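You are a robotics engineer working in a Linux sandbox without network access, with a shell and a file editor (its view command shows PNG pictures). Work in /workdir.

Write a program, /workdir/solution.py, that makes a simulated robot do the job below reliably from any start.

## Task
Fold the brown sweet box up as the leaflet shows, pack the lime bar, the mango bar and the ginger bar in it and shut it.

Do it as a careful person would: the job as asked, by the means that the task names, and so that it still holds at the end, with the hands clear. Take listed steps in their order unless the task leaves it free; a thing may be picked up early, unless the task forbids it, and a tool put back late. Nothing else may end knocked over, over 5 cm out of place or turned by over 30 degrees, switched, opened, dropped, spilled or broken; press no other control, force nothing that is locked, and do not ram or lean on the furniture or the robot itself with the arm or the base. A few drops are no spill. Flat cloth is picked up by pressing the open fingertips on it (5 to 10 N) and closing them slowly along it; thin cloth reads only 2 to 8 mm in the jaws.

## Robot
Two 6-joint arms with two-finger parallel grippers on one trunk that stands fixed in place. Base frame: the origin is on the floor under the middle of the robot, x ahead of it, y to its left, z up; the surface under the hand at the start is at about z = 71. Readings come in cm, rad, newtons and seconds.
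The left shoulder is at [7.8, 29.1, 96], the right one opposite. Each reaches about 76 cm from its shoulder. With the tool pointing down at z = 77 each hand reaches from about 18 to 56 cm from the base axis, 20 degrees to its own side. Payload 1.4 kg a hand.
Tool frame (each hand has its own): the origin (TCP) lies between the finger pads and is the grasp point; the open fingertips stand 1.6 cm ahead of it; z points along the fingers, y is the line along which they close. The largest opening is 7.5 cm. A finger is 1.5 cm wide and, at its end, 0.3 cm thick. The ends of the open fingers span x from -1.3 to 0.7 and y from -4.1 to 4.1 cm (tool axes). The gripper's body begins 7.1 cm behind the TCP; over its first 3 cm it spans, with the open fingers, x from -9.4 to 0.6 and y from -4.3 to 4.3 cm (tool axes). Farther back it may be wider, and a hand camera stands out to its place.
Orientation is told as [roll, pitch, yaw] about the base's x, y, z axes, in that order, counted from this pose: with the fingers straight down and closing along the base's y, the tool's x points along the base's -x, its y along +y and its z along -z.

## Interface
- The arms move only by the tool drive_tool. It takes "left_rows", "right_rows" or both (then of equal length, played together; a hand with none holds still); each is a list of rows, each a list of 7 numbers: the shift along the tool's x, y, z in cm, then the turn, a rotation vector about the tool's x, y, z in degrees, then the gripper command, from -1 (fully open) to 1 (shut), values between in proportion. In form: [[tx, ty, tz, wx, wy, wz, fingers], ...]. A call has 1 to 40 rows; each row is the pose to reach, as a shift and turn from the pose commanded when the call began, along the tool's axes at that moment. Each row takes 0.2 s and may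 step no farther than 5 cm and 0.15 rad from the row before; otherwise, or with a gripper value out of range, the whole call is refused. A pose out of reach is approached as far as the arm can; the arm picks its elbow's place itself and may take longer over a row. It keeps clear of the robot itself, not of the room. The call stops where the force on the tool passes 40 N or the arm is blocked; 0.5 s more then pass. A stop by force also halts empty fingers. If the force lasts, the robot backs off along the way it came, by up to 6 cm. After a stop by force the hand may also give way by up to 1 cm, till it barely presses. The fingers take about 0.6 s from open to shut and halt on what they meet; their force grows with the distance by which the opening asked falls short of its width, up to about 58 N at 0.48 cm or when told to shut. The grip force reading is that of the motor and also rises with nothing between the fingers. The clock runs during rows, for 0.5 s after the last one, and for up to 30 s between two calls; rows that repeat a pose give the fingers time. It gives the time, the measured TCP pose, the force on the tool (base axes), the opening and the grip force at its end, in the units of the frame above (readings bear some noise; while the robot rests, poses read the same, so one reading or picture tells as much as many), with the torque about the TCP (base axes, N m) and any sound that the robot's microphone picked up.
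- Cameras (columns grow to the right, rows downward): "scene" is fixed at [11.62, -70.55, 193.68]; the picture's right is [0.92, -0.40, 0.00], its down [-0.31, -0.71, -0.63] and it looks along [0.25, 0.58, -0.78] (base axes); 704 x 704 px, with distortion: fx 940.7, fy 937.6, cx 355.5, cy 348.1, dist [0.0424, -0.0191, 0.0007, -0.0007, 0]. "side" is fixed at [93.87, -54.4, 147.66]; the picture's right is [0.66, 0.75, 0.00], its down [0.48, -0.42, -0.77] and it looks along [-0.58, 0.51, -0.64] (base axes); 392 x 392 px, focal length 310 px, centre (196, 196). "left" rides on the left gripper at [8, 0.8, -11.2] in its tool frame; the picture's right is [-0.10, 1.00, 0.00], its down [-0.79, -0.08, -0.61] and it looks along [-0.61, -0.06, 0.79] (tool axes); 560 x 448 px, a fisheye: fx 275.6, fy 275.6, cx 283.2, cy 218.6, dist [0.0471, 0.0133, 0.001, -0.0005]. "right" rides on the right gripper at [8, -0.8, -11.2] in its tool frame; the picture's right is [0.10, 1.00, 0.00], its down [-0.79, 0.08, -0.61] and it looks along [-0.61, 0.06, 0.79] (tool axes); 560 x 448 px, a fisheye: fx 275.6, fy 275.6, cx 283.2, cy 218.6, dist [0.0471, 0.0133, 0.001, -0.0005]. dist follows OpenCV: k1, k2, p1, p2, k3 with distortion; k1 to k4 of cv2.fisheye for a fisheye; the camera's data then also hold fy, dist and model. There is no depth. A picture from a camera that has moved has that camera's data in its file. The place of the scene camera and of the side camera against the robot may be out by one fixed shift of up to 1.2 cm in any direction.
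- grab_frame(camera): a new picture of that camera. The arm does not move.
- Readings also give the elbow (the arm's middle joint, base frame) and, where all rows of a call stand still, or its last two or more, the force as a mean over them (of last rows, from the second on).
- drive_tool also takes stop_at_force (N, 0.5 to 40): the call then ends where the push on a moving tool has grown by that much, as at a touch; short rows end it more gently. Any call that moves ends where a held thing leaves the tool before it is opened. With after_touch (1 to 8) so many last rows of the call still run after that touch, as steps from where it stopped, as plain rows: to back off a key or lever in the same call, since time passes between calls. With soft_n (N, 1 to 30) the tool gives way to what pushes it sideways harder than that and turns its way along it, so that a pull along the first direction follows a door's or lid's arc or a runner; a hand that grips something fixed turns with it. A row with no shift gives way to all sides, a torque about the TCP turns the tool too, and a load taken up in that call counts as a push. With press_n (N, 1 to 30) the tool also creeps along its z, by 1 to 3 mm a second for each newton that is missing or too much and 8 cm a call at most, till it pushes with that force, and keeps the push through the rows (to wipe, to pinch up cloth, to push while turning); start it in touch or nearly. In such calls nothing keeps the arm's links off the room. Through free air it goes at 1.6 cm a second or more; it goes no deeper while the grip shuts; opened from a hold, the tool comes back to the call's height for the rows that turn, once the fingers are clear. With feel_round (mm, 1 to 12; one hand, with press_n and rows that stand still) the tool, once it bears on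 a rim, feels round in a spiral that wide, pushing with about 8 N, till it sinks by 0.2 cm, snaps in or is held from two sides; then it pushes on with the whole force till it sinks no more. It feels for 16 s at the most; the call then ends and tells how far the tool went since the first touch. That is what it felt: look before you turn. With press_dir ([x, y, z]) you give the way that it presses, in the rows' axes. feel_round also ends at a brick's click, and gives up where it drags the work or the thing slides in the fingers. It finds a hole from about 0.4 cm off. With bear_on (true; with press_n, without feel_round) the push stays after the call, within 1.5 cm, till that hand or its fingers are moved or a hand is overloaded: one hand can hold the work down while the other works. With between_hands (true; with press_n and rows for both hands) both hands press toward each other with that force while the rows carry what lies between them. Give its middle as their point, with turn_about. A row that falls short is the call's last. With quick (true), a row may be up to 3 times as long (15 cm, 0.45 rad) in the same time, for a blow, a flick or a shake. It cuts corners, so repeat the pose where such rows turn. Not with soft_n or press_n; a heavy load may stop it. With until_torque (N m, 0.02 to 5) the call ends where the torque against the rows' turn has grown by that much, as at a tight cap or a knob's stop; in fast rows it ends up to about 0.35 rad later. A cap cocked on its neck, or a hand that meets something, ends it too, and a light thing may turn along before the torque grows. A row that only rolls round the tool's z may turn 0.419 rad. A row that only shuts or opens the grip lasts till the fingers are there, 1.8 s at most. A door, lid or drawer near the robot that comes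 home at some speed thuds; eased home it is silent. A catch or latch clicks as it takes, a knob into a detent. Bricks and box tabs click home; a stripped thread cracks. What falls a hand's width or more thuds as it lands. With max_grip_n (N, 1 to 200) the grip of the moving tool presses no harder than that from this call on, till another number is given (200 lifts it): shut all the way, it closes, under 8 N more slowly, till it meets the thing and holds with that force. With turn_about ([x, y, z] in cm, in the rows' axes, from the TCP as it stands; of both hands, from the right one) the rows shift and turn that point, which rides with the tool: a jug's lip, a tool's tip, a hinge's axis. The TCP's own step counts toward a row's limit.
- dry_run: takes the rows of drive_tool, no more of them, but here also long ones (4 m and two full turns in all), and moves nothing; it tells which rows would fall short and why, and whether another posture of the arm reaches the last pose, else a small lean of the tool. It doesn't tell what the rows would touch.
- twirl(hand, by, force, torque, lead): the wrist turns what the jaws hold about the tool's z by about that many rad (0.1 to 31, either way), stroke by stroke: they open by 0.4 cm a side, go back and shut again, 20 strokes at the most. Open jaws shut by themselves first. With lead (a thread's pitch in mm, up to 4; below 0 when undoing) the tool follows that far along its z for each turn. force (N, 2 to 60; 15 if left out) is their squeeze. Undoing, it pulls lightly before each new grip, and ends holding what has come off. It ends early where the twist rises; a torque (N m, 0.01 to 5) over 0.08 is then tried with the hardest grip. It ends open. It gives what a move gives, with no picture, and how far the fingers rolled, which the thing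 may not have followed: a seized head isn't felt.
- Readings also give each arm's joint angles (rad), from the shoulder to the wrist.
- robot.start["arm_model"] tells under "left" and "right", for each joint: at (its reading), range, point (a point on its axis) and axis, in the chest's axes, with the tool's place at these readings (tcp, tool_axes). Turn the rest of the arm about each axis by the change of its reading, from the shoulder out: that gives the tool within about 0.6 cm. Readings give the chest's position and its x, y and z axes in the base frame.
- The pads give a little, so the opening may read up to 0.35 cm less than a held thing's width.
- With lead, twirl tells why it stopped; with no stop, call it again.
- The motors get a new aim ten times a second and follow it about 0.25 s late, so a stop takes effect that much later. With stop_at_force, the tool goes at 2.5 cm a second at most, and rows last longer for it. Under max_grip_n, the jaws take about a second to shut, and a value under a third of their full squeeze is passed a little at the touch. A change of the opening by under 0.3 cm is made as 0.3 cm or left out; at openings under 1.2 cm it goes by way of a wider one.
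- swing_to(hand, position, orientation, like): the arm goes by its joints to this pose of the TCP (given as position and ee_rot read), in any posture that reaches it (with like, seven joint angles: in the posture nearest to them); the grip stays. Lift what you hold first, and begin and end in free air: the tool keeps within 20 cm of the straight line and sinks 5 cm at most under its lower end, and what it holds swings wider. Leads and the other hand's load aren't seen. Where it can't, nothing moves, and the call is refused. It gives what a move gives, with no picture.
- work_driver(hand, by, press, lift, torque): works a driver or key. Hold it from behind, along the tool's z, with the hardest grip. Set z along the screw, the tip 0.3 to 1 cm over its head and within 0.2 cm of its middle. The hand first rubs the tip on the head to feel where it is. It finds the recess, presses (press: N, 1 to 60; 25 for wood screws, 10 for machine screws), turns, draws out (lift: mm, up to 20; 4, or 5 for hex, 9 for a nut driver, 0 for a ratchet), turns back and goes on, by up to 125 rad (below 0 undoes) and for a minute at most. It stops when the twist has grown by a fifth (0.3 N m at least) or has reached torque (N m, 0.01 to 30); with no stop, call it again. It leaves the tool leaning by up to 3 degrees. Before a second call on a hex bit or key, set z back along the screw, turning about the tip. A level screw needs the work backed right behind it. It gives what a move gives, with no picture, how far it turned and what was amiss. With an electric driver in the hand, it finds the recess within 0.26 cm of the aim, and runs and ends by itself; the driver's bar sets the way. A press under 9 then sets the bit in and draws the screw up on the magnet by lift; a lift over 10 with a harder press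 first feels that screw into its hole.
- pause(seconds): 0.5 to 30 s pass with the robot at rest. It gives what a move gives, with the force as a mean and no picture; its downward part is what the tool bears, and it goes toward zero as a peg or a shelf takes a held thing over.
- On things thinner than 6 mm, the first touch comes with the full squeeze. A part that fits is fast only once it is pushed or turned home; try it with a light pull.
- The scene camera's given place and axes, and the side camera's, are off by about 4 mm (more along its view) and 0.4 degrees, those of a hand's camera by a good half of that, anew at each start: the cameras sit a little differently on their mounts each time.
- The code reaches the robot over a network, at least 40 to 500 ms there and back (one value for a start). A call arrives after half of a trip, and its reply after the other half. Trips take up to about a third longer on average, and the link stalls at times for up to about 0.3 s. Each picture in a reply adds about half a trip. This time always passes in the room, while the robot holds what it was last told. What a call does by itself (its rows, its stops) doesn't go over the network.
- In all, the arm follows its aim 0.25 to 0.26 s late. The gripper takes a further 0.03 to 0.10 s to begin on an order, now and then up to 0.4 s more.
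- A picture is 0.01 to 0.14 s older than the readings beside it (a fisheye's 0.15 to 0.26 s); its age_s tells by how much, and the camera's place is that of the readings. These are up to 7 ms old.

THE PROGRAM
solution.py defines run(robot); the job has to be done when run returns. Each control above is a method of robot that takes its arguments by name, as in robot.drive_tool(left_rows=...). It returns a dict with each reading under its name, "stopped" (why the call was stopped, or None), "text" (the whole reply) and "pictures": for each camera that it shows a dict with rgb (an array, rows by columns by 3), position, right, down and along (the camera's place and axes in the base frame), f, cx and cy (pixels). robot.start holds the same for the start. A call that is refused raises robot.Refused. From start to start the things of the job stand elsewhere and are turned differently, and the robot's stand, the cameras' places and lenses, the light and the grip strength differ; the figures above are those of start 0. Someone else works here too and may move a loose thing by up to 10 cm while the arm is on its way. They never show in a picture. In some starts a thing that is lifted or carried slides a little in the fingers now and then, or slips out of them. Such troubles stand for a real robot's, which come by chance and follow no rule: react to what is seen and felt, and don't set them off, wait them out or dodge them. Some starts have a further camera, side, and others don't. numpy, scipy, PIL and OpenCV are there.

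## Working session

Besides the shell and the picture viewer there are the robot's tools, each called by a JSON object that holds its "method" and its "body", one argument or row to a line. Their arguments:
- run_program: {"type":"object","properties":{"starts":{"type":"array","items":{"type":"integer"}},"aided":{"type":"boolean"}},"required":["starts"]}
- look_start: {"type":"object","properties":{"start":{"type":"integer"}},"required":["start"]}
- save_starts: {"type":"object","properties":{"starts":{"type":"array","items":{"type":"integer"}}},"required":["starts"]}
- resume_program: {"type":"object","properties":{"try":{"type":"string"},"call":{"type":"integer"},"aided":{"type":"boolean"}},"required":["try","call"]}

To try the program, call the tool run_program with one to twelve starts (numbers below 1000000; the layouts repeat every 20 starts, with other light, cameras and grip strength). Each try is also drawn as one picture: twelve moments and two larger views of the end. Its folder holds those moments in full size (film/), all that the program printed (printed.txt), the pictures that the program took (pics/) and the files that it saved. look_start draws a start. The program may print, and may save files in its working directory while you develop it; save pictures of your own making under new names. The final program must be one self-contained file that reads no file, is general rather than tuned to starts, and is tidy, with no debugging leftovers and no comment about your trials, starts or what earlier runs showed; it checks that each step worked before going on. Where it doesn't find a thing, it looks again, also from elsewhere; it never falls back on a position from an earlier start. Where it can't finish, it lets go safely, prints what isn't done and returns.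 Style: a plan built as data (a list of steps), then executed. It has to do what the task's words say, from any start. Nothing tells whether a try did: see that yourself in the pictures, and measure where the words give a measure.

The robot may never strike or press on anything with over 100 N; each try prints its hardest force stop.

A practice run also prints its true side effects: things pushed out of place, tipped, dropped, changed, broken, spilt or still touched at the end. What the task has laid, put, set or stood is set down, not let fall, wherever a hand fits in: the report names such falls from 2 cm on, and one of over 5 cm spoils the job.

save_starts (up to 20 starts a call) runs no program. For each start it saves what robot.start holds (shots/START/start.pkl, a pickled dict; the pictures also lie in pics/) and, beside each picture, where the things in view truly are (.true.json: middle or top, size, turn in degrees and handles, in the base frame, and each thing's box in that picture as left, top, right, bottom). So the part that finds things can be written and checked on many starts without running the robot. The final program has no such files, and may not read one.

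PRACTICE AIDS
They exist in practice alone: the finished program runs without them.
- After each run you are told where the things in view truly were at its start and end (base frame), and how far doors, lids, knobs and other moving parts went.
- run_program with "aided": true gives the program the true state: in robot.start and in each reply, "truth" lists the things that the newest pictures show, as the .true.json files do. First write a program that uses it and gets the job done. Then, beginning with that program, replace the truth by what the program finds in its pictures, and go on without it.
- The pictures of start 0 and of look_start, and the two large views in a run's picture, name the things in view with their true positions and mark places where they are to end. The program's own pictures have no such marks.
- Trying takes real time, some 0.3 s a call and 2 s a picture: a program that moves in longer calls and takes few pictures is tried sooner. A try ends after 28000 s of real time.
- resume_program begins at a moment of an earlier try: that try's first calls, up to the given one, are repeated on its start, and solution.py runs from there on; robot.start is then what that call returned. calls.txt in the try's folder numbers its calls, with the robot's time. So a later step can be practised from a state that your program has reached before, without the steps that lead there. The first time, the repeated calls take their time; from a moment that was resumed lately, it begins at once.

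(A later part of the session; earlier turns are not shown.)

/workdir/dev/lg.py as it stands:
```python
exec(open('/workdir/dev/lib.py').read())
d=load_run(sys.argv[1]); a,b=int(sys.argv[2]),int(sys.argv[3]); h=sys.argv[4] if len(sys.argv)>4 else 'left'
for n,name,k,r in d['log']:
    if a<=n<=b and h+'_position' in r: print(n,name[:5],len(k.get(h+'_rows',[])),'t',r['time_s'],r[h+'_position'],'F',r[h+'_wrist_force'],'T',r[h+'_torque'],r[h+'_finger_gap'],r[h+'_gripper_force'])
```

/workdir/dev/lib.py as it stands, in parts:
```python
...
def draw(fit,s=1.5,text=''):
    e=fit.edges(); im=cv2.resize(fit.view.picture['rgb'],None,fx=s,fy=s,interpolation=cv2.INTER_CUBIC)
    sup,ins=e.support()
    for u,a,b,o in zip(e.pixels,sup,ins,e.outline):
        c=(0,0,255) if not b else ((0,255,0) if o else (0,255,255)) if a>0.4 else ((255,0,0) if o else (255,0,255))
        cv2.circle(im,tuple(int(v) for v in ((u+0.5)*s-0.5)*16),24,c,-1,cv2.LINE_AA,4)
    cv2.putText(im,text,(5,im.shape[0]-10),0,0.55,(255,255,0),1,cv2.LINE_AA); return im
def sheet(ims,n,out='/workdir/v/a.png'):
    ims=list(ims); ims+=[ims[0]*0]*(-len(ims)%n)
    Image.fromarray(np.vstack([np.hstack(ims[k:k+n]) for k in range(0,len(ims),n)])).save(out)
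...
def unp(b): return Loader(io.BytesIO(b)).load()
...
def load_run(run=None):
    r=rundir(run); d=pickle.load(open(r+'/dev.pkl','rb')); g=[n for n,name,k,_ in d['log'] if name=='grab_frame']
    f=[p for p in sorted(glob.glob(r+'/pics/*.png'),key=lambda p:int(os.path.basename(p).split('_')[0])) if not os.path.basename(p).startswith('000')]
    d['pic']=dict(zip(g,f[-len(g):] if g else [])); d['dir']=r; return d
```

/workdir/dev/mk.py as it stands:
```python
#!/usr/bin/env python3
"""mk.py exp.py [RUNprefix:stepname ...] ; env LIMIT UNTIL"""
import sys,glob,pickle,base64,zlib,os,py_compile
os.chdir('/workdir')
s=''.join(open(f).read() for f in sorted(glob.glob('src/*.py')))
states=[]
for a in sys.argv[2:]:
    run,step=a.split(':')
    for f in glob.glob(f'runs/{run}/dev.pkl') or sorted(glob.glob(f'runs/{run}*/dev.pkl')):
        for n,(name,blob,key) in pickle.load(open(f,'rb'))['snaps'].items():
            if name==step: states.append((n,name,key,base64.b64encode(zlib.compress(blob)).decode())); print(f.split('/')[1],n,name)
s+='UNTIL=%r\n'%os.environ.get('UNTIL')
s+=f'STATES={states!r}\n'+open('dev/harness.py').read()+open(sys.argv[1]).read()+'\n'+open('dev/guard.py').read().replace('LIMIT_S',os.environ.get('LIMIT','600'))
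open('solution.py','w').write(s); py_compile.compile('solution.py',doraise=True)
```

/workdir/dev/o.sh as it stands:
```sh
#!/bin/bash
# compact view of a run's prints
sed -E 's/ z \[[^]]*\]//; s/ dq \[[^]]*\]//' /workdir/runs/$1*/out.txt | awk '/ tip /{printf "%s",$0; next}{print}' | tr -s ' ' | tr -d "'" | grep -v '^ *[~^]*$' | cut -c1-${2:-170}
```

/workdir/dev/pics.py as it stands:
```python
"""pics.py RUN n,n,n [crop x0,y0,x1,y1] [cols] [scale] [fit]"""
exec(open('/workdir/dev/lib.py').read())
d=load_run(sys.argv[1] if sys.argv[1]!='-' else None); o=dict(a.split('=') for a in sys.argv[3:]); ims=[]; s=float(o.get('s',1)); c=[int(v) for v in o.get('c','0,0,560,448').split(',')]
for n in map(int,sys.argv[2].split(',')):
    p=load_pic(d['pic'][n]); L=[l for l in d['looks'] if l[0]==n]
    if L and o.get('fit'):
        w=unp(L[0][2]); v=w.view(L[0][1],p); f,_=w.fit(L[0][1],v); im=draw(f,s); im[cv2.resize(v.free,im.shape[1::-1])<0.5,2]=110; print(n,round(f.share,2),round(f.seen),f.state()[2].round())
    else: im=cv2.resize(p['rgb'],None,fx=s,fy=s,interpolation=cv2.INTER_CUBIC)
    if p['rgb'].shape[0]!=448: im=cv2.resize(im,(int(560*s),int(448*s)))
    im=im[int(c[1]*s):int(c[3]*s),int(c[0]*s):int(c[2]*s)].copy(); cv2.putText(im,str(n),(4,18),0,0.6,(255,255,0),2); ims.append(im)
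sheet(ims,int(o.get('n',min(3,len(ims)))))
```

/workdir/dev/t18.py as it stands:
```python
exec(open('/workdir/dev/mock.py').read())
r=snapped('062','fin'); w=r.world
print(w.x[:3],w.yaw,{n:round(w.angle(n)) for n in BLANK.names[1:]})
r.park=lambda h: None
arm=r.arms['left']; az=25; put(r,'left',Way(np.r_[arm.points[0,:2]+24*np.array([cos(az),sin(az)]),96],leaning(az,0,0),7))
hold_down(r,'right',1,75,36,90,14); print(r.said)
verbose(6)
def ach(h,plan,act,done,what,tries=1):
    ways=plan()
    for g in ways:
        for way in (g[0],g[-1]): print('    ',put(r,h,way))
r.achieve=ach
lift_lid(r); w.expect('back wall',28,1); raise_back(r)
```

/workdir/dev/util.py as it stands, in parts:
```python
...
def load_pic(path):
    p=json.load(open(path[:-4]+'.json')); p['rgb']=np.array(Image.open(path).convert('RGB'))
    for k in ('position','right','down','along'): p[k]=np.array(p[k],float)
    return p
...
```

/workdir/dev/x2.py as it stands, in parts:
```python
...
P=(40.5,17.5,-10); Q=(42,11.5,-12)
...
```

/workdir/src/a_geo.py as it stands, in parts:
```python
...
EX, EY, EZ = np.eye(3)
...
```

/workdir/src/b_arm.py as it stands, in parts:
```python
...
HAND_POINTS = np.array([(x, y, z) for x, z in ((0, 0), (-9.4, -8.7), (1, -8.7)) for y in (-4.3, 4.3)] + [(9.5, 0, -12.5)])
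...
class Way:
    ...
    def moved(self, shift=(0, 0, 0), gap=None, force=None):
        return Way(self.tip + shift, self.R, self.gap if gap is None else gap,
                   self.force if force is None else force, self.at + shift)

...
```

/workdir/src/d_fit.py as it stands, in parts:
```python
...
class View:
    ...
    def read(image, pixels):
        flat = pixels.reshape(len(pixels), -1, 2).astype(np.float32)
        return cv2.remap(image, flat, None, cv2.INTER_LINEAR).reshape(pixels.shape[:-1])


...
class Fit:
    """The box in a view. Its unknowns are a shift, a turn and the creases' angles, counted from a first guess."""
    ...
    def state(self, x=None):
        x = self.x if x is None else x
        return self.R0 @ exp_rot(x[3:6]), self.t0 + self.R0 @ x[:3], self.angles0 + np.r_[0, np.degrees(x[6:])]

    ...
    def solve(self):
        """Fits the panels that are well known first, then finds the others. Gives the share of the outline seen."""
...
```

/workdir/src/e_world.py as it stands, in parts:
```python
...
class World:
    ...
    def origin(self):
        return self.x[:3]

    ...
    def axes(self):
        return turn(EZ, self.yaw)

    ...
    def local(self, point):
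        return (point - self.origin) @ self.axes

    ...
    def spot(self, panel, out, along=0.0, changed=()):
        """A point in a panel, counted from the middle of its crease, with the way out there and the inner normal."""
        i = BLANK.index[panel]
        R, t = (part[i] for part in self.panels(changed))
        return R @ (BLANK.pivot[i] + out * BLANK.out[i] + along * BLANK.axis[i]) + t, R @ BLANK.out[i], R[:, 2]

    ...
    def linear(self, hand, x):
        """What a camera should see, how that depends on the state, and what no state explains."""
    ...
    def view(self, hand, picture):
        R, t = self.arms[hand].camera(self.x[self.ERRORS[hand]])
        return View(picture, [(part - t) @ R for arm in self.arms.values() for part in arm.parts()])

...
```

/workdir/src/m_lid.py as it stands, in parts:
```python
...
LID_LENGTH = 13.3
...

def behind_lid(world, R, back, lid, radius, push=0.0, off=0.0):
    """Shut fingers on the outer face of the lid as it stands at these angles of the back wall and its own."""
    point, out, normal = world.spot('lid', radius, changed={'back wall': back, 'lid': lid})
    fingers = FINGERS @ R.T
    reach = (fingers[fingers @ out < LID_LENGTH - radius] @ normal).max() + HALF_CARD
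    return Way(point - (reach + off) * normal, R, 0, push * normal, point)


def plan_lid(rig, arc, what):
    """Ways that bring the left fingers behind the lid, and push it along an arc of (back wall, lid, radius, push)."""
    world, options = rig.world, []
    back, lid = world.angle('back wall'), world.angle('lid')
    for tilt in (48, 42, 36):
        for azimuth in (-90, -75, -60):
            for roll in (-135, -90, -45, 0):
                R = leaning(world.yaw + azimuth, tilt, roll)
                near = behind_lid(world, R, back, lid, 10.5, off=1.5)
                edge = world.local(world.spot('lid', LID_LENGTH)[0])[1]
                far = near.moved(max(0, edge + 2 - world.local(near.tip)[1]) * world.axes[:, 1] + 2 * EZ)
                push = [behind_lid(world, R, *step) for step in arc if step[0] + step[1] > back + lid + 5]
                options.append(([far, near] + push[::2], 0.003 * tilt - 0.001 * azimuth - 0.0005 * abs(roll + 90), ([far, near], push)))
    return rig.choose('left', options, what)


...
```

```bash
cd /workdir; python3 - <<'EOF'
s=open('/workdir/src/m_lid.py').read()
s=s.replace("""                near = behind_lid(world, R, back, lid, 10.5, off=1.5)
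                edge = world.local(world.spot('lid', LID_LENGTH)[0])[1]
                far = near.moved(max(0, edge + 2 - world.local(near.tip)[1]) * world.axes[:, 1] + 2 * EZ)
""","""                near = behind_lid(world, R, back, lid, 11).moved(1.5 * world.axes[:, 1])
                edge = world.local(world.spot('lid', LID_LENGTH)[0])[1]
                far = near.moved(max(0, edge + 2 - world.local(near.tip)[1]) * world.axes[:, 1] + EZ)
""")
s=s.replace("                options.append(([far, near] + push","                if (HAND_POINTS @ R.T + near.tip)[:, 2].min() > world.origin[2] + 1:\n                    options.append(([far, near] + push")
s=s.replace("radius, push=0.0, off=0.0)","radius, push=0.0)").replace("(reach + off) * normal","reach * normal")
open('/workdir/src/m_lid.py','w').write(s)
EOF
python3 dev/t18.py 2>&1 | tail -4 | cut -c1-400;  UNTIL=gor2 LIMIT=900 dev/mk.py dev/x2.py 062:fin
```

```text
     l at [-0.  25.1  5.2] tilt 48 az -75 x 161 q [-22.  60.  65.  74.  45. -71.] cap 0.00
     l at [-0.  24.1  4.2] tilt 48 az -75 x 161 q [-21.  60.  69.  70.  45. -70.] cap 0.00
     l at [ 0.  21.2  5.5] tilt 48 az -75 x 161 q [-18.  54.  76.  65.  44. -65.] cap 1.00
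     l at [-0.   4.2 11.6] tilt 48 az -75 x 161 q [  5.  30. 102.  38.  43. -32.] cap 1.00
062_start1 1087 fin
```

{"method": "resume_program", "body": {
  "try": "062_start1",
  "call": 1087,
  "aided": true
}}

```text
start 1: the program ran to its end; ended at 1992 s after 20 calls; force stops 1, the hardest at 40 N; side effects: none; picture: runs/063_start1/film.png
truly, at the start (base frame, cm): brown sweet box middle [48.5, 18.4, 73.1], turned -6.0 degrees; lime bar middle [40.9, -11.4, 74.7], turned -91.0 degrees; brown sweet box inside top [48.5, 18.5, 73.3], turned -6.0 degrees; mango bar middle [48.9, -11.4, 74.7], turned -91.0 degrees; ginger bar middle [56.9, -11.5, 74.7], turned -91.0 degrees; brown sweet box left side middle [38.0, 19.6, 73.1], turned to -0.0 degrees (shut 90.0, open 0.0); brown sweet box left front ear middle [36.9, 9.9, 73.1], turned to -0.0 degrees (shut 90.0, open 0.0); brown sweet box left back ear middle [39.1, 29.0, 73.1], turned to 0.0 degrees (shut 90.0, open 0.0); sweets board middle [48.9, -11.4, 73.4], turned -91.0 degrees; brown sweet box front wall middle [47.4, 8.9, 73.1], turned to -0.0 degrees (shut 90.0, open 0.0); brown sweet box wall top middle [47.1, 6.2, 73.1], turned to -0.0 degrees (shut 90.0, open 0.0); brown sweet box back wall middle [49.5, 27.8, 73.1], turned to -0.0 degrees (shut 90.0, open 0.0); brown sweet box inner wall middle [46.8, 3.6, 73.1], turned to 0.0 degrees (shut 90.0, open 0.0); brown sweet box left lid wing middle [41.2, 38.2, 73.1], turned to 0.0 degrees (shut 90.0, open 0.0); brown sweet box right side middle [58.9, 17.2, 73.1], turned to -0.0 degrees (shut 90.0, open 0.0); brown sweet box lid middle [50.6, 36.8, 73.1], turned to 0.0 degrees (shut 90.0, open 0.0)
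truly, at the end (base frame, cm): brown sweet box middle [43.3, 11.7, 73.2], turned -11.0 degrees; lime bar middle [40.9, -11.4, 74.7], turned -91.0 degrees; brown sweet box inside top [43.3, 11.9, 73.3], turned -11.0 degrees; mango bar middle [48.9, -11.4, 74.7], turned -91.0 degrees; ginger bar middle [56.9, -11.5, 74.7], turned -91.0 degrees; brown sweet box wall top middle [42.0, 5.0, 77.9], turned to 77.7 degrees (shut 90.0, open 0.0); brown sweet box left side middle [35.3, 13.2, 75.5], turned to 89.2 degrees (shut 90.0, open 0.0); brown sweet box inner wall middle [42.1, 5.3, 75.7], turned to 101.2 degrees (shut 90.0, open 0.0); brown sweet box front wall middle [41.9, 4.6, 75.5], turned to 89.5 degrees (shut 90.0, open 0.0); brown sweet box left back ear middle [39.2, 19.7, 75.5], turned to 83.3 degrees (shut 90.0, open 0.0); brown sweet box right front ear middle [47.2, 4.0, 75.6], turned to 89.6 degrees (shut 90.0, open 0.0); brown sweet box left lid wing middle [39.6, 31.6, 74.9], turned to 100.1 degrees (shut 90.0, open 0.0); brown sweet box right side middle [51.4, 10.1, 75.5], turned to 88.6 degrees (shut 90.0, open 0.0); brown sweet box right back ear middle [50.2, 17.8, 75.6], turned to 80.2 degrees (shut 90.0, open 0.0); brown sweet box back wall middle [45.1, 21.0, 73.2], turned to -0.0 degrees (shut 90.0, open 0.0); brown sweet box lid flap middle [48.0, 36.0, 75.0], turned to 103.2 degrees (shut 90.0, open 0.0)
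truly, parts that move: brown sweet box left side turns from 90 (shut) to 0 (open) degrees: -0 at the start, -0 to 89.4 on the way, 89.2 at the end; brown sweet box left front ear turns from 90 (shut) to 0 (open) degrees: -0 at the start, -0 to 89.6 on the way, 89.6 at the end; brown sweet box left back ear turns from 90 (shut) to 0 (open) degrees: 0 at the start, 0 to 83.7 on the way, 83.3 at the end; brown sweet box front wall turns from 90 (shut) to 0 (open) degrees: -0 at the start, -0 to 89.5 on the way, 89.5 at the end; brown sweet box wall top turns from 90 (shut) to 0 (open) degrees: -0 at the start, -0 to 78.1 on the way, 77.7 at the end; brown sweet box back wall turns from 90 (shut) to 0 (open) degrees: -0 at the start, -0.1 to 0.2 on the way, -0 at the end; brown sweet box inner wall turns from 90 (shut) to 0 (open) degrees: 0 at the start, 0 to 101.2 on the way, 101.2 at the end; brown sweet box left lid wing turns from 90 (shut) to 0 (open) degrees: 0 at the start, 0 to 166.9 on the way, 100.1 at the end
real s 23 cpu 4
```

```bash
cd /workdir; dev/o.sh 063; python3 dev/lg.py 063 1095 1108 right
```

```text
resumed fin 1087 mismatch 0.04
== fin @1088 t=1956.7
== holdr2 @1090 t=1963.0
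 #1094 r NOT SEEN 0.47/109 box 41.6 11.5 -11 err(-1.7 -0.2 -0.2 0 t0) ls 90/89 lfe 90/90 lbe 84/83 rs 87/89 rfe 90/90 rbe 80/80 fw 87/90 wt 77/78 iw 101/101 lf 101 llw 97
 #1097 r NOT SEEN WIDE 0.55/76 box 41.6 11.5 -11 err(-1.7 -0.2 -0.2 0 t0)
 #1100 r NOT SEEN WIDE 0.53/111 box 41.6 11.5 -11 err(-1.7 -0.2 -0.2 0 t0)
 #1101 right hand out of reach, approached as far as the arm can=row 12 (row 12: joint 4 at its end (1 is at the shoulder); short by 0.8 cm and 0.105 rad)
 #1102 right hand out of reach, approached as far as the arm can=row 2 (row 2: joint 4 at its end (1 is at the shoulder); short by 0.7 cm and 0.105 rad)
 #1103 right hand out of reach, approached as far as the arm can=row 1 (row 1: joint 4 at its end (1 is at the shoulder); short by 0.5 cm and 0.052 rad)
 #1104 right hand out of reach, approached as far as the arm can=row 1 (row 1: joint 4 at its end (1 is at the shoulder); short by 0.3 cm and 0.052 rad)
 #1107 r NOT SEEN WIDE 0.57/94 box 41.6 11.5 -11 err(-1.7 -0.2 -0.2 0 t0)
Traceback (most recent call last):
 File "solution.py", line 1672, in _mv
 arm = self.arms[hand]; q0, c0 = arm.q.copy(), arm.command.copy(); r = _move(self, hand, ways, *a, **k)
 File "solution.py", line 850, in move
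 rows = self.track(arm, ways, speed, spin)
 File "solution.py", line 814, in track
 raise Failed(fthe {arm.name} hand cannot reach {np.round(part.tip)})
<run_path>.Failed: the right hand cannot reach [30. 7. 97.]
1095 drive 17 t 1976.8 [34.53, 6.04, 91.71] F [0.0, -0.2, -0.2] T [0.05, 0.01, 0.02] 7.5 0.1
1096 pause 0 t 1977.9 [34.53, 6.04, 91.71] F [0.4, 0.8, -0.3] T [0.01, -0.03, 0.02] 7.5 0.0
1098 drive 10 t 1981.4 [34.66, 2.55, 94.9] F [1.6, 1.2, 1.1] T [0.03, 0.03, 0.01] 7.5 0.0
1099 pause 0 t 1982.5 [34.66, 2.55, 94.89] F [1.8, 1.9, 0.7] T [0.03, -0.01, 0.01] 7.5 0.0
1101 drive 16 t 1986.5 [31.47, 8.29, 94.71] F [0.5, 1.1, 0.0] T [0.21, -0.13, -0.03] 7.5 0.1
1102 drive 4 t 1987.5 [30.62, 8.2, 94.44] F [0.8, 1.4, 0.4] T [0.12, -0.05, -0.04] 7.5 0.1
1103 drive 3 t 1988.4 [30.45, 8.71, 94.69] F [-1.5, -2.2, -1.6] T [0.2, -0.08, -0.02] 7.5 0.1
1104 drive 3 t 1989.2 [30.2, 8.56, 94.34] F [-0.1, 0.1, -0.5] T [0.15, -0.06, -0.02] 7.5 0.2
1105 pause 0 t 1990.3 [30.2, 8.56, 94.34] F [-0.1, 0.1, -1.0] T [0.11, -0.08, -0.01] 7.5 0.1
1106 pause 0 t 1991.4 [30.2, 8.56, 94.34] F [0.7, -0.3, 0.1] T [0.19, -0.06, -0.02] 7.5 0.1
```

```bash
cd /workdir; python3 dev/pics.py 063 1094,1097 fit=1 s=1.5 n=2; cat src/d_fit.py
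```

```text
1094 0.47 109 [  0.  88.  90.  84.  88.  90.  81.  87.  77. 101.   1.  -1. 101.  99. 102.]
1097 0.55 76 [  0.  89.  90.  84.  87.  90.  80.  87.  77. 101.  -1.  -2. 101.  97. 101.]


# ---------------------------------------------------------------- fitting the box to a picture

class View:
    """A picture of a hand camera. Points are given in the camera's axes."""

    def __init__(self, picture, covers=()):
        self.picture = picture
        self.rgb = cv2.GaussianBlur(picture['rgb'].astype(np.float32), (0, 0), 0.7)
        red, green, blue = cv2.split(cv2.GaussianBlur(self.rgb, (0, 0), 0.8) + 3)
        warm, yellow = np.log(red / green), np.log(green / blue)
        card = (warm > 0.02) & (warm < 0.42) & (yellow > 0.17) & (yellow > 0.95 * warm)
        level = np.percentile(red[card], 70) if card.sum() > 2000 else 150
        blocked = (red < 0.42 * level) & (yellow + warm < 0.4) | (red < 0.2 * level)
        self.card = (card & (red > 0.2 * level)).astype(np.float32)
        self.free = 1 - blocked.astype(np.float32)
        for points in covers:
            ahead = points[unit(points)[:, 2] > 0.15]
            if len(ahead) > 2:
                cv2.fillConvexPoly(self.free, cv2.convexHull(self.project(ahead).astype(np.int32)), 0)
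        self.tan, self.hue = ((self.rgb[..., 1] - k * self.rgb[..., 2]).clip(0) + 0.07 * level for k in (0.55, 0.88))
        self.chroma = ((green + 3) ** 2 / (red + 3) / (blue + 3)) ** 1.2

    def project(self, points):
        p, k = self.picture, self.picture['dist']
        radius = np.hypot(points[..., 0], points[..., 1]) + 1e-9
        angle = np.arctan2(radius, points[..., 2]).clip(0, 1.45)
        a2 = angle * angle
        scale = angle * (1 + a2 * (k[0] + a2 * (k[1] + a2 * (k[2] + a2 * k[3])))) / radius
        return points[..., :2] * scale[..., None] * (p['f'], p.get('fy', p['f'])) + (p['cx'], p['cy'])

    @staticmethod
    def read(image, pixels):
        flat = pixels.reshape(len(pixels), -1, 2).astype(np.float32)
        return cv2.remap(image, flat, None, cv2.INTER_LINEAR).reshape(pixels.shape[:-1])


class Edges:
    """The edges of the box that a view should show, each as a step from card to something darker."""

    def __init__(self, view, R0, t0, angles, panels=None):
        B = BLANK
        R, t = B.fold(R0, t0, angles)
        pick = np.arange(len(B.owner)) if panels is None else np.flatnonzero(panels[B.owner])
        owner, crease = B.owner[pick], B.crease[pick]
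        middle = np.einsum('nij,nj->ni', R[owner], B.points[pick]) + t[owner]
        out = np.einsum('nij,nj->ni', R[owner], B.normals[pick])
        ray = unit(middle)
        face = R[owner, :, 2] * -np.sign((R[owner, :, 2] * ray).sum(1))[:, None]
        along = cross(out, face)
        aside = unit(cross(ray, along))
        aside *= np.sign((aside * (out - 0.05 * face)).sum(1))[:, None]
        face_seen, cut_seen = (aside * out).sum(1), -(aside * face).sum(1) * ~crease
        near = middle + HALF_CARD * np.where(crease[:, None], aside, face)
        far = np.where(crease[:, None], near, middle - HALF_CARD * face)
        ahead = B.depth(R, t, np.vstack([near - 0.1 * aside, near + 0.4 * aside, far + 0.15 * aside]),
                        np.r_[owner, np.tile(np.where(crease, -1, owner), 2)]).reshape(3, -1)
        outline = np.isinf(ahead[1]) & (np.isinf(ahead[2]) | ~crease)
        first = (ahead[0] < 0.3) & (face_seen > 0.08) & (outline | (cut_seen > 0.25) & (ahead[1] < 0.3))
        second = (cut_seen > 0.4) & np.isfinite(ahead[2]) & (ahead[2] < -0.3)
        keep = np.r_[np.flatnonzero(first), np.flatnonzero(second)]
        points, aside = np.vstack([near[first], far[second]]), np.vstack([aside[first], -aside[second]])
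        pixels = view.project(points)
        inside = (np.abs(pixels - (280, 224)) < (274, 218)).all(1) & (unit(points)[:, 2] > 0.5)
        self.outline = np.r_[outline[first], np.zeros(second.sum(), bool)][inside]
        self.edge = np.r_[B.edge[pick][first], 200 + B.edge[pick][second]][inside]
        keep, aside = keep[inside], aside[inside]
        self.points, self.pixels, self.owner, self.aside = points[inside], pixels[inside], owner[keep], aside
        self.along = (view.project(self.points + 0.02 * along[keep]) - self.pixels) / 0.02
        self.normal = unit(self.along[:, ::-1] * (1, -1))
        scale = ((view.project(self.points + 0.02 * aside) - self.pixels) * self.normal).sum(1) / 0.02
        self.normal *= np.sign(scale)[:, None]
        self.scale = np.abs(scale)
        self.weight = np.minimum(1, np.linalg.norm(self.along, axis=1) / 8)
        self.view, self.R, self.t = view, R, t

    def jacobian(self):
        """Pixels across each edge for a shift and a turn of the box, in its axes, and for each crease."""
        B, R, t = BLANK, self.R, self.t
        force = self.aside * self.scale[:, None]
        axes = np.einsum('kij,kj->ki', R, B.axis)[1:]
        pivots = (np.einsum('kij,kj->ki', R, B.pivot) + t)[1:]
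        moment = cross(self.points, force)
        creases = (moment @ axes.T - force @ cross(axes, pivots).T) * B.below[1:, self.owner].T
        return np.hstack([force @ R[0], cross(self.points - t[0], force) @ R[0], creases])

    def search(self, image, reach, count=4):
        """The strongest steps across each edge: their offsets and strengths, and whether the edge is in sight."""
        view, offsets = self.view, np.arange(-2 * reach - 6, 2 * reach + 11) / 2
        line = self.pixels[:, None] + offsets[:, None] * self.normal[:, None]
        tan = sum(view.read(image, line + k * self.along[:, None]) for k in (-0.2, -0.1, 0, 0.1, 0.2))
        card, free = view.read(view.card, line), view.read(view.free, line)
        inner, outer = tan[:, 3:-11], tan[:, 7:-7]
        step = (inner - outer) / (inner + outer + 1e-3)
        rise = inner - outer
        before, here, after = rise[:, :-2], rise[:, 1:-1], rise[:, 2:]
        strength = ((step[:, 1:-1] - 0.025) / 0.09).clip(0, 1.3) * (here >= before) * (here > after)
        strength *= card[:, 1:-15] * np.maximum(free[:, 15:-1], free[:, 12:-4])
        place = offsets[6:-10] + 0.25 * (before - after) / np.minimum(before - 2 * here + after, -1e-6)
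        best = np.argsort(-strength * (1 - 0.3 * np.abs(offsets[6:-10]) / reach), 1)[:, :count]
        middle = 2 * reach + 6
        in_sight = free[:, middle - 5] * np.maximum(free[:, middle + 9], free[:, middle + 6]) > 0.5
        strength = np.take_along_axis(strength, best, 1)
        return np.take_along_axis(place, best, 1) * (strength > 0), strength, in_sight

    def support(self, width=1.3):
        """How well the picture bears out each edge, from 0 to 1, and whether it is in sight."""
        if len(self.pixels) == 0:
            return np.zeros(0), np.zeros(0, bool)
        support = 0
        for image in (self.view.tan, self.view.hue, self.view.chroma):
            place, strength, in_sight = self.search(image, 4, 2)
            support = np.maximum(support, (strength.clip(0, 1) * np.exp(-0.5 * (place / width) ** 2)).max(1))
        return support, in_sight

    def score(self, width=1.3):
        if len(self.pixels) == 0:
            return 0.0
        support, in_sight = self.support(width)
        card_beyond = self.view.read(self.view.card, self.pixels + 5 * self.normal)
        merit = np.where(self.outline, support - 0.35 - 0.5 * card_beyond, 0.6 * (support - 0.25))
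        return float((self.weight * in_sight * merit).sum())


class Fit:
    """The box in a view. Its unknowns are a shift, a turn and the creases' angles, counted from a first guess."""

    def __init__(self, view, R0, t0, angles, spread):
        self.view, self.R0, self.t0, self.angles0 = view, R0, t0, angles
        self.spread, self.prior = spread, np.linalg.inv(spread)
        self.x = np.zeros(len(spread))
        self.information = np.zeros_like(spread)

    def state(self, x=None):
        x = self.x if x is None else x
        return self.R0 @ exp_rot(x[3:6]), self.t0 + self.R0 @ x[:3], self.angles0 + np.r_[0, np.degrees(x[6:])]

    def edges(self, x=None, panels=None):
        return Edges(self.view, *self.state(x), panels)

    def refine(self, spread, panels=None, tries=1):
        """Pulls the edges onto the steps that lie within the given spread, from several beginnings."""
        edges = self.edges(panels=panels)
        if len(edges.pixels) < 10:
            return
        J = edges.jacobian()
        wide = np.sqrt(np.einsum('ni,ij,nj->n', J, spread, J))
        reach = int(np.clip(2.5 * np.percentile(wide, 85), 4, 40))
        by_light, by_colour = edges.search(self.view.tan, reach), edges.search(self.view.chroma, reach, 2)
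        place = np.hstack([by_light[0], by_colour[0]])
        strength = np.hstack([by_light[1], 0.5 * by_colour[1] * edges.outline[:, None]])
        share = edges.weight / (1 + np.bincount(edges.edge)[edges.edge] / 5)
        noise = 0.25 + 0.015 * edges.scale
        d = np.random.default_rng(0).standard_normal((tries, len(spread))) @ np.linalg.cholesky(spread).T
        d[0] = 0
        first = np.clip(np.median(wide) / (2 if tries > 1 else 1), 1.5, 7)
        for width in np.r_[np.geomspace(first, 1.0, 7), 0.8]:
            miss = place - (d @ J.T)[..., None]
            liking = strength * np.exp(-0.5 * (miss / width) ** 2)
            miss = np.take_along_axis(miss, liking.argmax(2)[..., None], 2)[..., 0]
            liking = liking.max(2).clip(0, 1)
            w = liking * share / (noise ** 2 + (width - 0.8) ** 2)
            information = (J.T * w[:, None]) @ J
            pull = (w * miss) @ J - (self.x + d) @ self.prior
            d += np.linalg.solve(information + self.prior, pull[..., None])[..., 0]
        cost = np.einsum('mi,ij,mj->m', self.x + d, self.prior, self.x + d)
        best = np.argmax(liking @ edges.weight - 0.5 * cost)
        self.x, self.information = self.x + d[best], information[best]

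    def left_over(self):
        return np.linalg.inv(self.information + self.prior)

    def swing(self, panel):
        """Tries all likely angles of one crease. Tells whether one of them stands out."""
        k = 5 + panel
        sigma, angles = np.sqrt(self.spread[k, k]), np.radians(np.arange(-9, 180, 1.5) - self.angles0[panel])
        angles, expected = angles[np.abs(angles) < 4 * sigma], self.edges(panels=BLANK.below[panel])
        if expected.weight @ expected.support()[1] < 3:
            return False
        merits = np.array([self.edges(np.r_[self.x[:k], angle, self.x[k + 1:]], BLANK.below[panel]).score(1.8)
                           for angle in angles]) - 0.4 * (angles / sigma) ** 2
        best = np.argmax(merits)
        clear = merits[best] > merits[np.abs(angles - angles[best]) > 0.14].max(initial=0) + 1.5
        self.x[k] = angles[best] if clear else 0
        return clear

    def places(self):
        """The likeliest places of the box on the table, far round the first guess."""
        edges = self.edges()
        R, t, angles = self.state()
        flat_R, flat_t = BLANK.fold(np.eye(3), np.zeros(3), angles)
        pick = np.flatnonzero(~BLANK.crease | (angles[BLANK.owner] > 30))[::3]
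        owner = BLANK.owner[pick]
        points = np.einsum('nij,nj->ni', flat_R[owner], BLANK.points[pick]) + flat_t[owner]
        along = np.einsum('nij,nj->ni', flat_R[owner], cross(EZ, BLANK.normals[pick]))
        shifts = np.array([(x, y, 0) for x in np.arange(-14, 14.1) for y in np.arange(-14, 14.1)])
        tan, found = cv2.GaussianBlur(self.view.tan * (0.7 + 0.3 * self.view.card), (0, 0), 1.5), []
        for yaw in np.arange(-44, 45, 4.0):
            Q = R @ turn(EZ, yaw)
            aside = unit(cross(points @ Q.T + t, along @ Q.T))
            aside *= np.sign((aside * (np.einsum('nij,nj->ni', flat_R[owner], BLANK.normals[pick]) @ Q.T)).sum(1))[:, None]
            outline = np.isinf(BLANK.depth(Q @ flat_R, flat_t @ Q.T + t, points @ Q.T + t + 0.8 * aside, -1))
            where = (points @ Q.T)[outline] + (t + shifts @ R.T)[:, None]
            inner, outer = (self.view.project(where + k * aside[outline]) for k in (-0.8, 0.8))
            a, b = self.view.read(tan, inner), self.view.read(tan, outer)
            step = np.tanh(8 * (a - b) / (a + b + 1e-3))
            in_sight = self.view.read(self.view.free, inner) * self.view.read(self.view.free, outer)
            score = (in_sight * (np.minimum(step, self.view.read(self.view.card, inner)) - 0.3)).sum(1)
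            found += [(score[i], np.r_[shifts[i], 0, 0, np.radians(yaw)]) for i in np.argsort(-score)[:3]]
        best = []
        for _, x in sorted(found, key=lambda item: -item[0]):
            if len(best) < 4 and all(np.abs((x - y) * (1, 1, 1, 1, 1, 16)).max() > 1.5 for y in best):
                best.append(x)
        return best

    def solve(self):
        """Fits the panels that are well known first, then finds the others. Gives the share of the outline seen."""
        loose = [i for i in range(1, len(BLANK.names)) if self.spread[5 + i, 5 + i] > np.radians(4) ** 2]
        firm = ~BLANK.below[loose].any(0)
        self.refine(self.spread, firm, tries=40)
        if loose:
            self.refine(4 * self.left_over(), firm)
        found = {panel: self.swing(panel) for panel in loose + (loose if len(loose) > 1 else [])}
        known = ~BLANK.below[[panel for panel in loose if not found[panel]]].any(0)
        near = self.left_over() * 4
        near = np.linalg.inv(np.linalg.inv(near) + np.diag([0] * 6 + [np.radians(2.5) ** -2] * (len(near) - 6)))
        self.refine(near, known, tries=12)
        self.refine(self.left_over(), known)
        edges = self.edges(panels=known)
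        support, in_sight = edges.support()
        weight = edges.weight * in_sight * edges.outline
        self.seen, self.share = weight.sum(), (weight * support).sum() / (weight.sum() + 5)
        self.merit = (weight * (support - 0.4)).sum()
        return self
```

View /workdir/v/a.png

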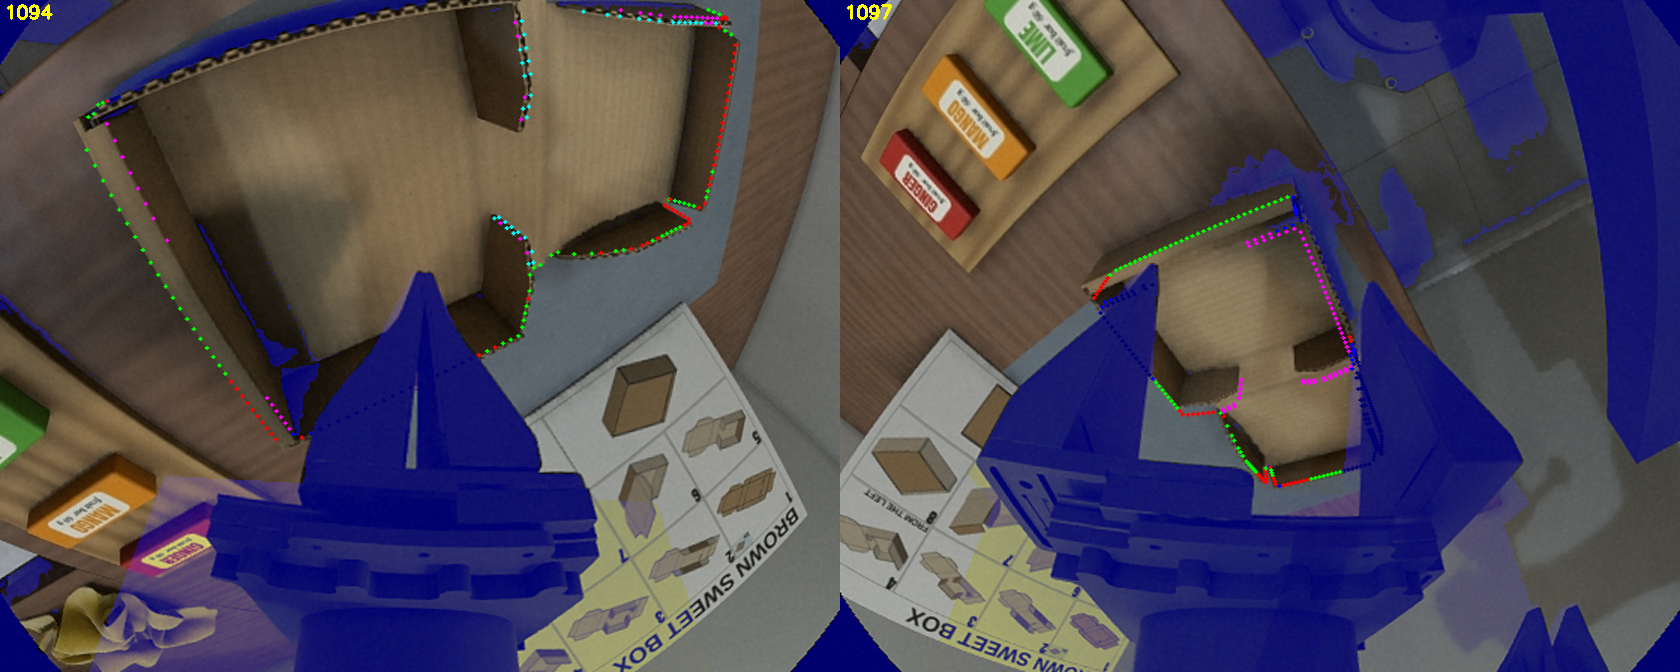

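```bash
cd /workdir; cat > dev/t19.py <<'EOF'
exec(open('/workdir/dev/lib.py').read())
d=load_run('063'); ims=[]
for n in (1094,1097):
    p=load_pic(d['pic'][n]); L=[l for l in d['looks'] if l[0]==n][0]; w=unp(L[2]); v=w.view(L[1],p)
    seen,H,noise=w.linear(L[1],w.x); S=H@w.P@H.T
    print(np.sqrt(np.diag(S))[:6]*(1,1,1,57,57,57), np.sqrt(np.diag(noise))[:6]*(1,1,1,57,57,57), np.degrees(np.sqrt(np.diag(S))[6:]).round(1))
    for k in (4,16,64):
        f=Fit(v,*seen,S+k*noise).solve(); print(n,k,round(f.share,2),round(f.seen),f.x[:6]*(1,1,1,57,57,57),f.state()[2].round())
    ims.append(draw(f,1.5))
sheet(ims,2)
EOF
python3 dev/t19.py; cat dev/bench.py dev/bench2.py
```

```text
[0.11 0.1  0.05 0.09 0.09 0.24] [0.06 0.06 0.06 0.17 0.17 0.17] [0.3 0.9 0.8 0.3 0.7 0.8 0.4 0.8 0.9 0.3 0.3 0.7 1.  0.6]
1094 4 0.47 109 [-0.04  0.22  0.01  0.19  0.11  0.67] [  0.  88.  90.  84.  88.  90.  81.  87.  77. 101.   1.  -1. 101.  99. 102.]
1094 16 0.51 109 [-0.04  0.22  0.04  0.31  0.15  0.76] [  0.  88.  90.  84.  88.  90.  82.  87.  77. 101.   1.  -2.  99. 100. 102.]
1094 64 0.54 108 [-0.04  0.22  0.13  0.39  0.07  1.15] [  0.  88.  90.  85.  89.  90.  83.  88.  77. 101.   0.  -2.  97. 102. 101.]
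[0.12 0.12 0.05 0.14 0.12 0.24] [0.08 0.08 0.07 0.17 0.17 0.17] [0.3 0.9 0.8 0.3 0.7 0.8 0.4 0.8 0.9 0.3 0.3 0.7 1.  0.6]
1097 4 0.27 67 [-0.16  0.09 -0.    0.09  0.05  0.36] [  0.  89.  90.  83.  87.  90.  81.  87.  77. 101.   0.  -1. 101.  97. 102.]
1097 16 0.27 68 [-0.4  -0.45  0.44  0.93  0.37  0.42] [  0.  89.  88.  81.  88.  90.  79.  87.  77. 101.  -0.  -1. 102.  97. 104.]
1097 64 0.37 66 [-0.2  -0.3   0.23 -0.28 -0.66 -1.58] [  0.  87.  90.  83.  87.  88.  77.  87.  77. 101.  -6.  -6. 102.  97. 103.]
exec(open('/workdir/dev/lib.py').read())
for a in sys.argv[1:]:
    if '=' in a: exec(a)
runs=[a for a in sys.argv[1:] if '=' not in a]; E=[]; S=[]; t0=time.time()
for run in runs:
    d=load_run(run)
    for n,h,blob,T in d['looks']:
        if n not in d['pic'] or not T: continue
        w=unp(blob); p=load_pic(d['pic'][n]); f,moved=w.fit(h,w.view(h,p)); ang=f.state()[2]; T={t['name'].replace('brown sweet box','').strip():t for t in T}
        e=[ang[i]-T[k]['now'] for i,k in enumerate(BLANK.names) if k in T and 'now' in T[k] and T[k]['now']>5 and f.left_over()[5+i,5+i]<np.radians(3)**2]
        E+=e; S.append(f.share)
        if f.share<0.66 or moved or np.abs(e).max(initial=0)>7: print(run,n,h,round(f.share,2),round(f.seen),'WIDE'*moved,np.round(e))
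E=np.array(E); print('n',len(S),'share',np.percentile(S,[0,10,50]),'err mean %.2f sd %.2f'%(E.mean(),E.std()),'t',round(time.time()-t0))
"""loose creases only: estimate / truth, or ? when unsettled"""
exec(open('/workdir/dev/lib.py').read())
for run in sys.argv[1:]:
    d=load_run(run); o=[]
    for n,h,blob,T in d['looks']:
        if n not in d['pic'] or not T: continue
        w=unp(blob); L=[k for k in BLANK.names[1:] if w.doubt(k)>4.5 and k not in ('inner wall','left front ear','right front ear','wall top','front wall') or w.doubt(k)>7.5]
        if not L: continue
        p=load_pic(d['pic'][n]); seen,H,noise=w.linear(h,w.x); f=Fit(w.view(h,p),*seen,H@w.P@H.T+4*noise).solve(); T={t['name'].replace('brown sweet box','').strip():t for t in T}
        for k in L:
            i=BLANK.index[k]; ok=f.left_over()[5+i,5+i]<np.radians(4)**2
            o.append(f"{n}{''.join(x[0] for x in k.split())}:{'%.0f'%f.state()[2][i] if ok else '?'}/{T.get(k,{}).get('now','-')}")
    print(run,' '.join(o))
```

View /workdir/v/a.png

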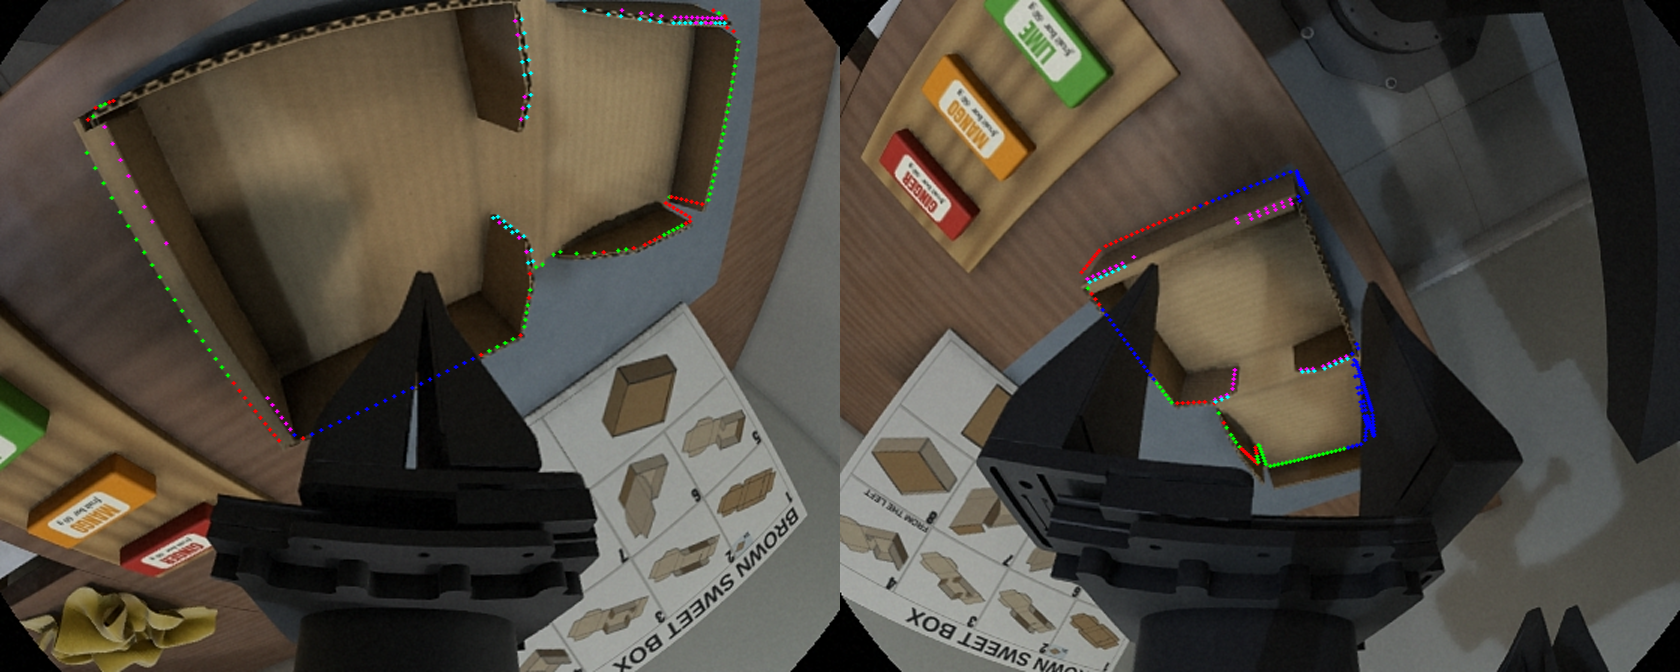

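```bash
cd /workdir; cp src/d_fit.py dev/d_fit_old.py; cp src/e_world.py dev/e_world_old.py; for r in runs/0[3-6]*; do echo -n "$(basename $r):$(ls $r/pics/*.png 2>/dev/null | wc -l) "; done; echo; (time python3 dev/bench.py 041_start1 041_start16 042 043 049 050 060 062 063) 2>&1 | tail -50
```

```text
030_start1:44 031_start1:19 032_start19:11 033_start16:27 033_start3:39 034_start3:30 035_start1:37 035_start16:87 035_start9:10 036_start16:32 037_start1:38 037_start16:37 038_start1:30 039_start16:71 040_start1:31 041_start1:108 041_start16:105 042_start1:48 043_start1:48 044_start1:32 045_start1:25 046_start1:11 047_start1:13 048_start1:13 049_start1:30 050_start1:13 051_start1:16 052_start1:9 053_start1:15 054_start1:15 055_start1:29 056_start1:11 057_start1:16 058_start1:17 059_start1:14 060_start1:118 061_start1:74 062_start1:56 063_start1:4 
060 798 left 0.71 90  [ 3. -3. -2.  1. 38.]
060 926 left 0.72 78 WIDE [ 3. -3.]
060 956 left 0.8 90  [ 3. -3. -2. -3. 39. -0.]
060 971 left 0.62 89  [ 3. -3. -2. -2. 39. -0.]
060 975 left 0.69 99  [  3. -10.  -3.  -2.  -0.  39.  -2.]
060 997 left 0.57 93  [  3. -10.  -3.  -2.  -0.  39.  -2.]
060 1010 left 0.56 87  [  3. -10.  -3.  -2.  -0.  39.  -4.]
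060 1022 left 0.56 88  [-2. -0. -4.]
060 1043 left 0.58 94  [-2.  0. -4.]
060 1062 left 0.58 94  [-2. -0. -4.]
060 1082 left 0.59 63  [-2. -1. -3.]
060 1103 left 0.58 85  [-2. -0. -5.]
060 1124 left 0.58 63  [-2. -1. -4.]
060 1142 left 0.49 90 WIDE [-3. -0. -6.]
060 1145 left 0.66 103 WIDE [ -2. -14.   1.  -3.   0.   5.]
060 1148 left 0.54 94  [ -1. -16.   0.  -3.   0.  33.   0.  -1.]
060 1163 left 0.6 95  [ -1. -16.   0.  -1.   0.   1.  -1.]
060 1172 left 0.54 78  [ -1. -17.   1.  -1.   1.  -0.  -3.]
060 1175 left 0.64 90  [  1. -17.  -0.  -1.   1.  32.   0.  -2.]
062 755 left 0.78 160 WIDE [ 2.  0. -1.  1. -5.  0. -2.]
062 832 left 0.65 86  [-0. -0. -2. -1. -1. -1.  1.]
062 859 left 0.54 59 WIDE [ 0. -0. -2. -1. -1. -1.]
062 861 left 0.66 82 WIDE [ 0. -0. -2.  0. -1. -1.  2.]
062 864 left 0.65 66  [-1.  0. -0. -3.  0. -2. -1. -0.]
062 888 left 0.56 60 WIDE [ 0. -0. -1. -0. -1. -1.]
062 890 left 0.68 82 WIDE [ 0. -0. -1.  0. -1. -1.  1.]
062 919 left 0.61 61 WIDE [ 0. -1. -1. -0. -1. -2. 50.]
062 921 left 0.67 83 WIDE [ 0. -0. -1.  0. -1. -1.  1.]
062 935 left 0.8 98 WIDE [ 0.  0. -1.  0. -0. -1. -1.]
062 948 left 0.6 92  [-0.  0. -2. -0. -1. -1. -1.]
062 951 left 0.66 100  [ 0.  0. -1. -1. -0. -0. -0.]
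062 964 left 0.63 101  [-1.  0. -2. -1. -1. -1. -2.]
062 979 left 0.68 106 WIDE [-1. -0. -1. -2. -2. -1. -2.]
062 994 left 0.65 100  [-0. -0.  0. -3.  2. -0. -4.]
062 1015 left 0.62 64  [ 0. -0. -1.  0. -0. -2. -2. -2.]
062 1035 left 0.56 68  [-0. -0. -2.  1. -0. -1. -0. -2.]
062 1038 left 0.66 97  [-0. -0. -0. -3.  1. -1.  0. -3.]
062 1054 left 0.55 68  [-0.  0. -2.  1. -0. -1.  2. -3.]
062 1057 left 0.53 94  [ 0. -0. -0. -2.  0. -1.  2. -2.]
062 1071 left 0.7 78 WIDE [-0.  0. -2.  1. -0. -3. -4. -4.]
062 1086 left 0.64 64  [ 0.  1. -2.  1. -1. -3. -3. -2.]
063 1094 right 0.47 109  [-1. -0.  0. -1.  1.  1. -2. -1. -0.]
063 1097 right 0.55 76 WIDE [-1.  0. -2.  1. -0. -3. -1. -0. -3.]
063 1100 right 0.53 111 WIDE [-2.  0. -2.  1. -0. -2. -1. -0. -2. -6.]
063 1107 right 0.57 94 WIDE [-2.  0. -1.  1.  1. -3. -1. -0. -2. -5.]
n 216 share [0.21 0.59 0.75] err mean -0.25 sd 4.81 t 135

real	2m15.871s
user	2m14.914s
sys	0m0.909s
```

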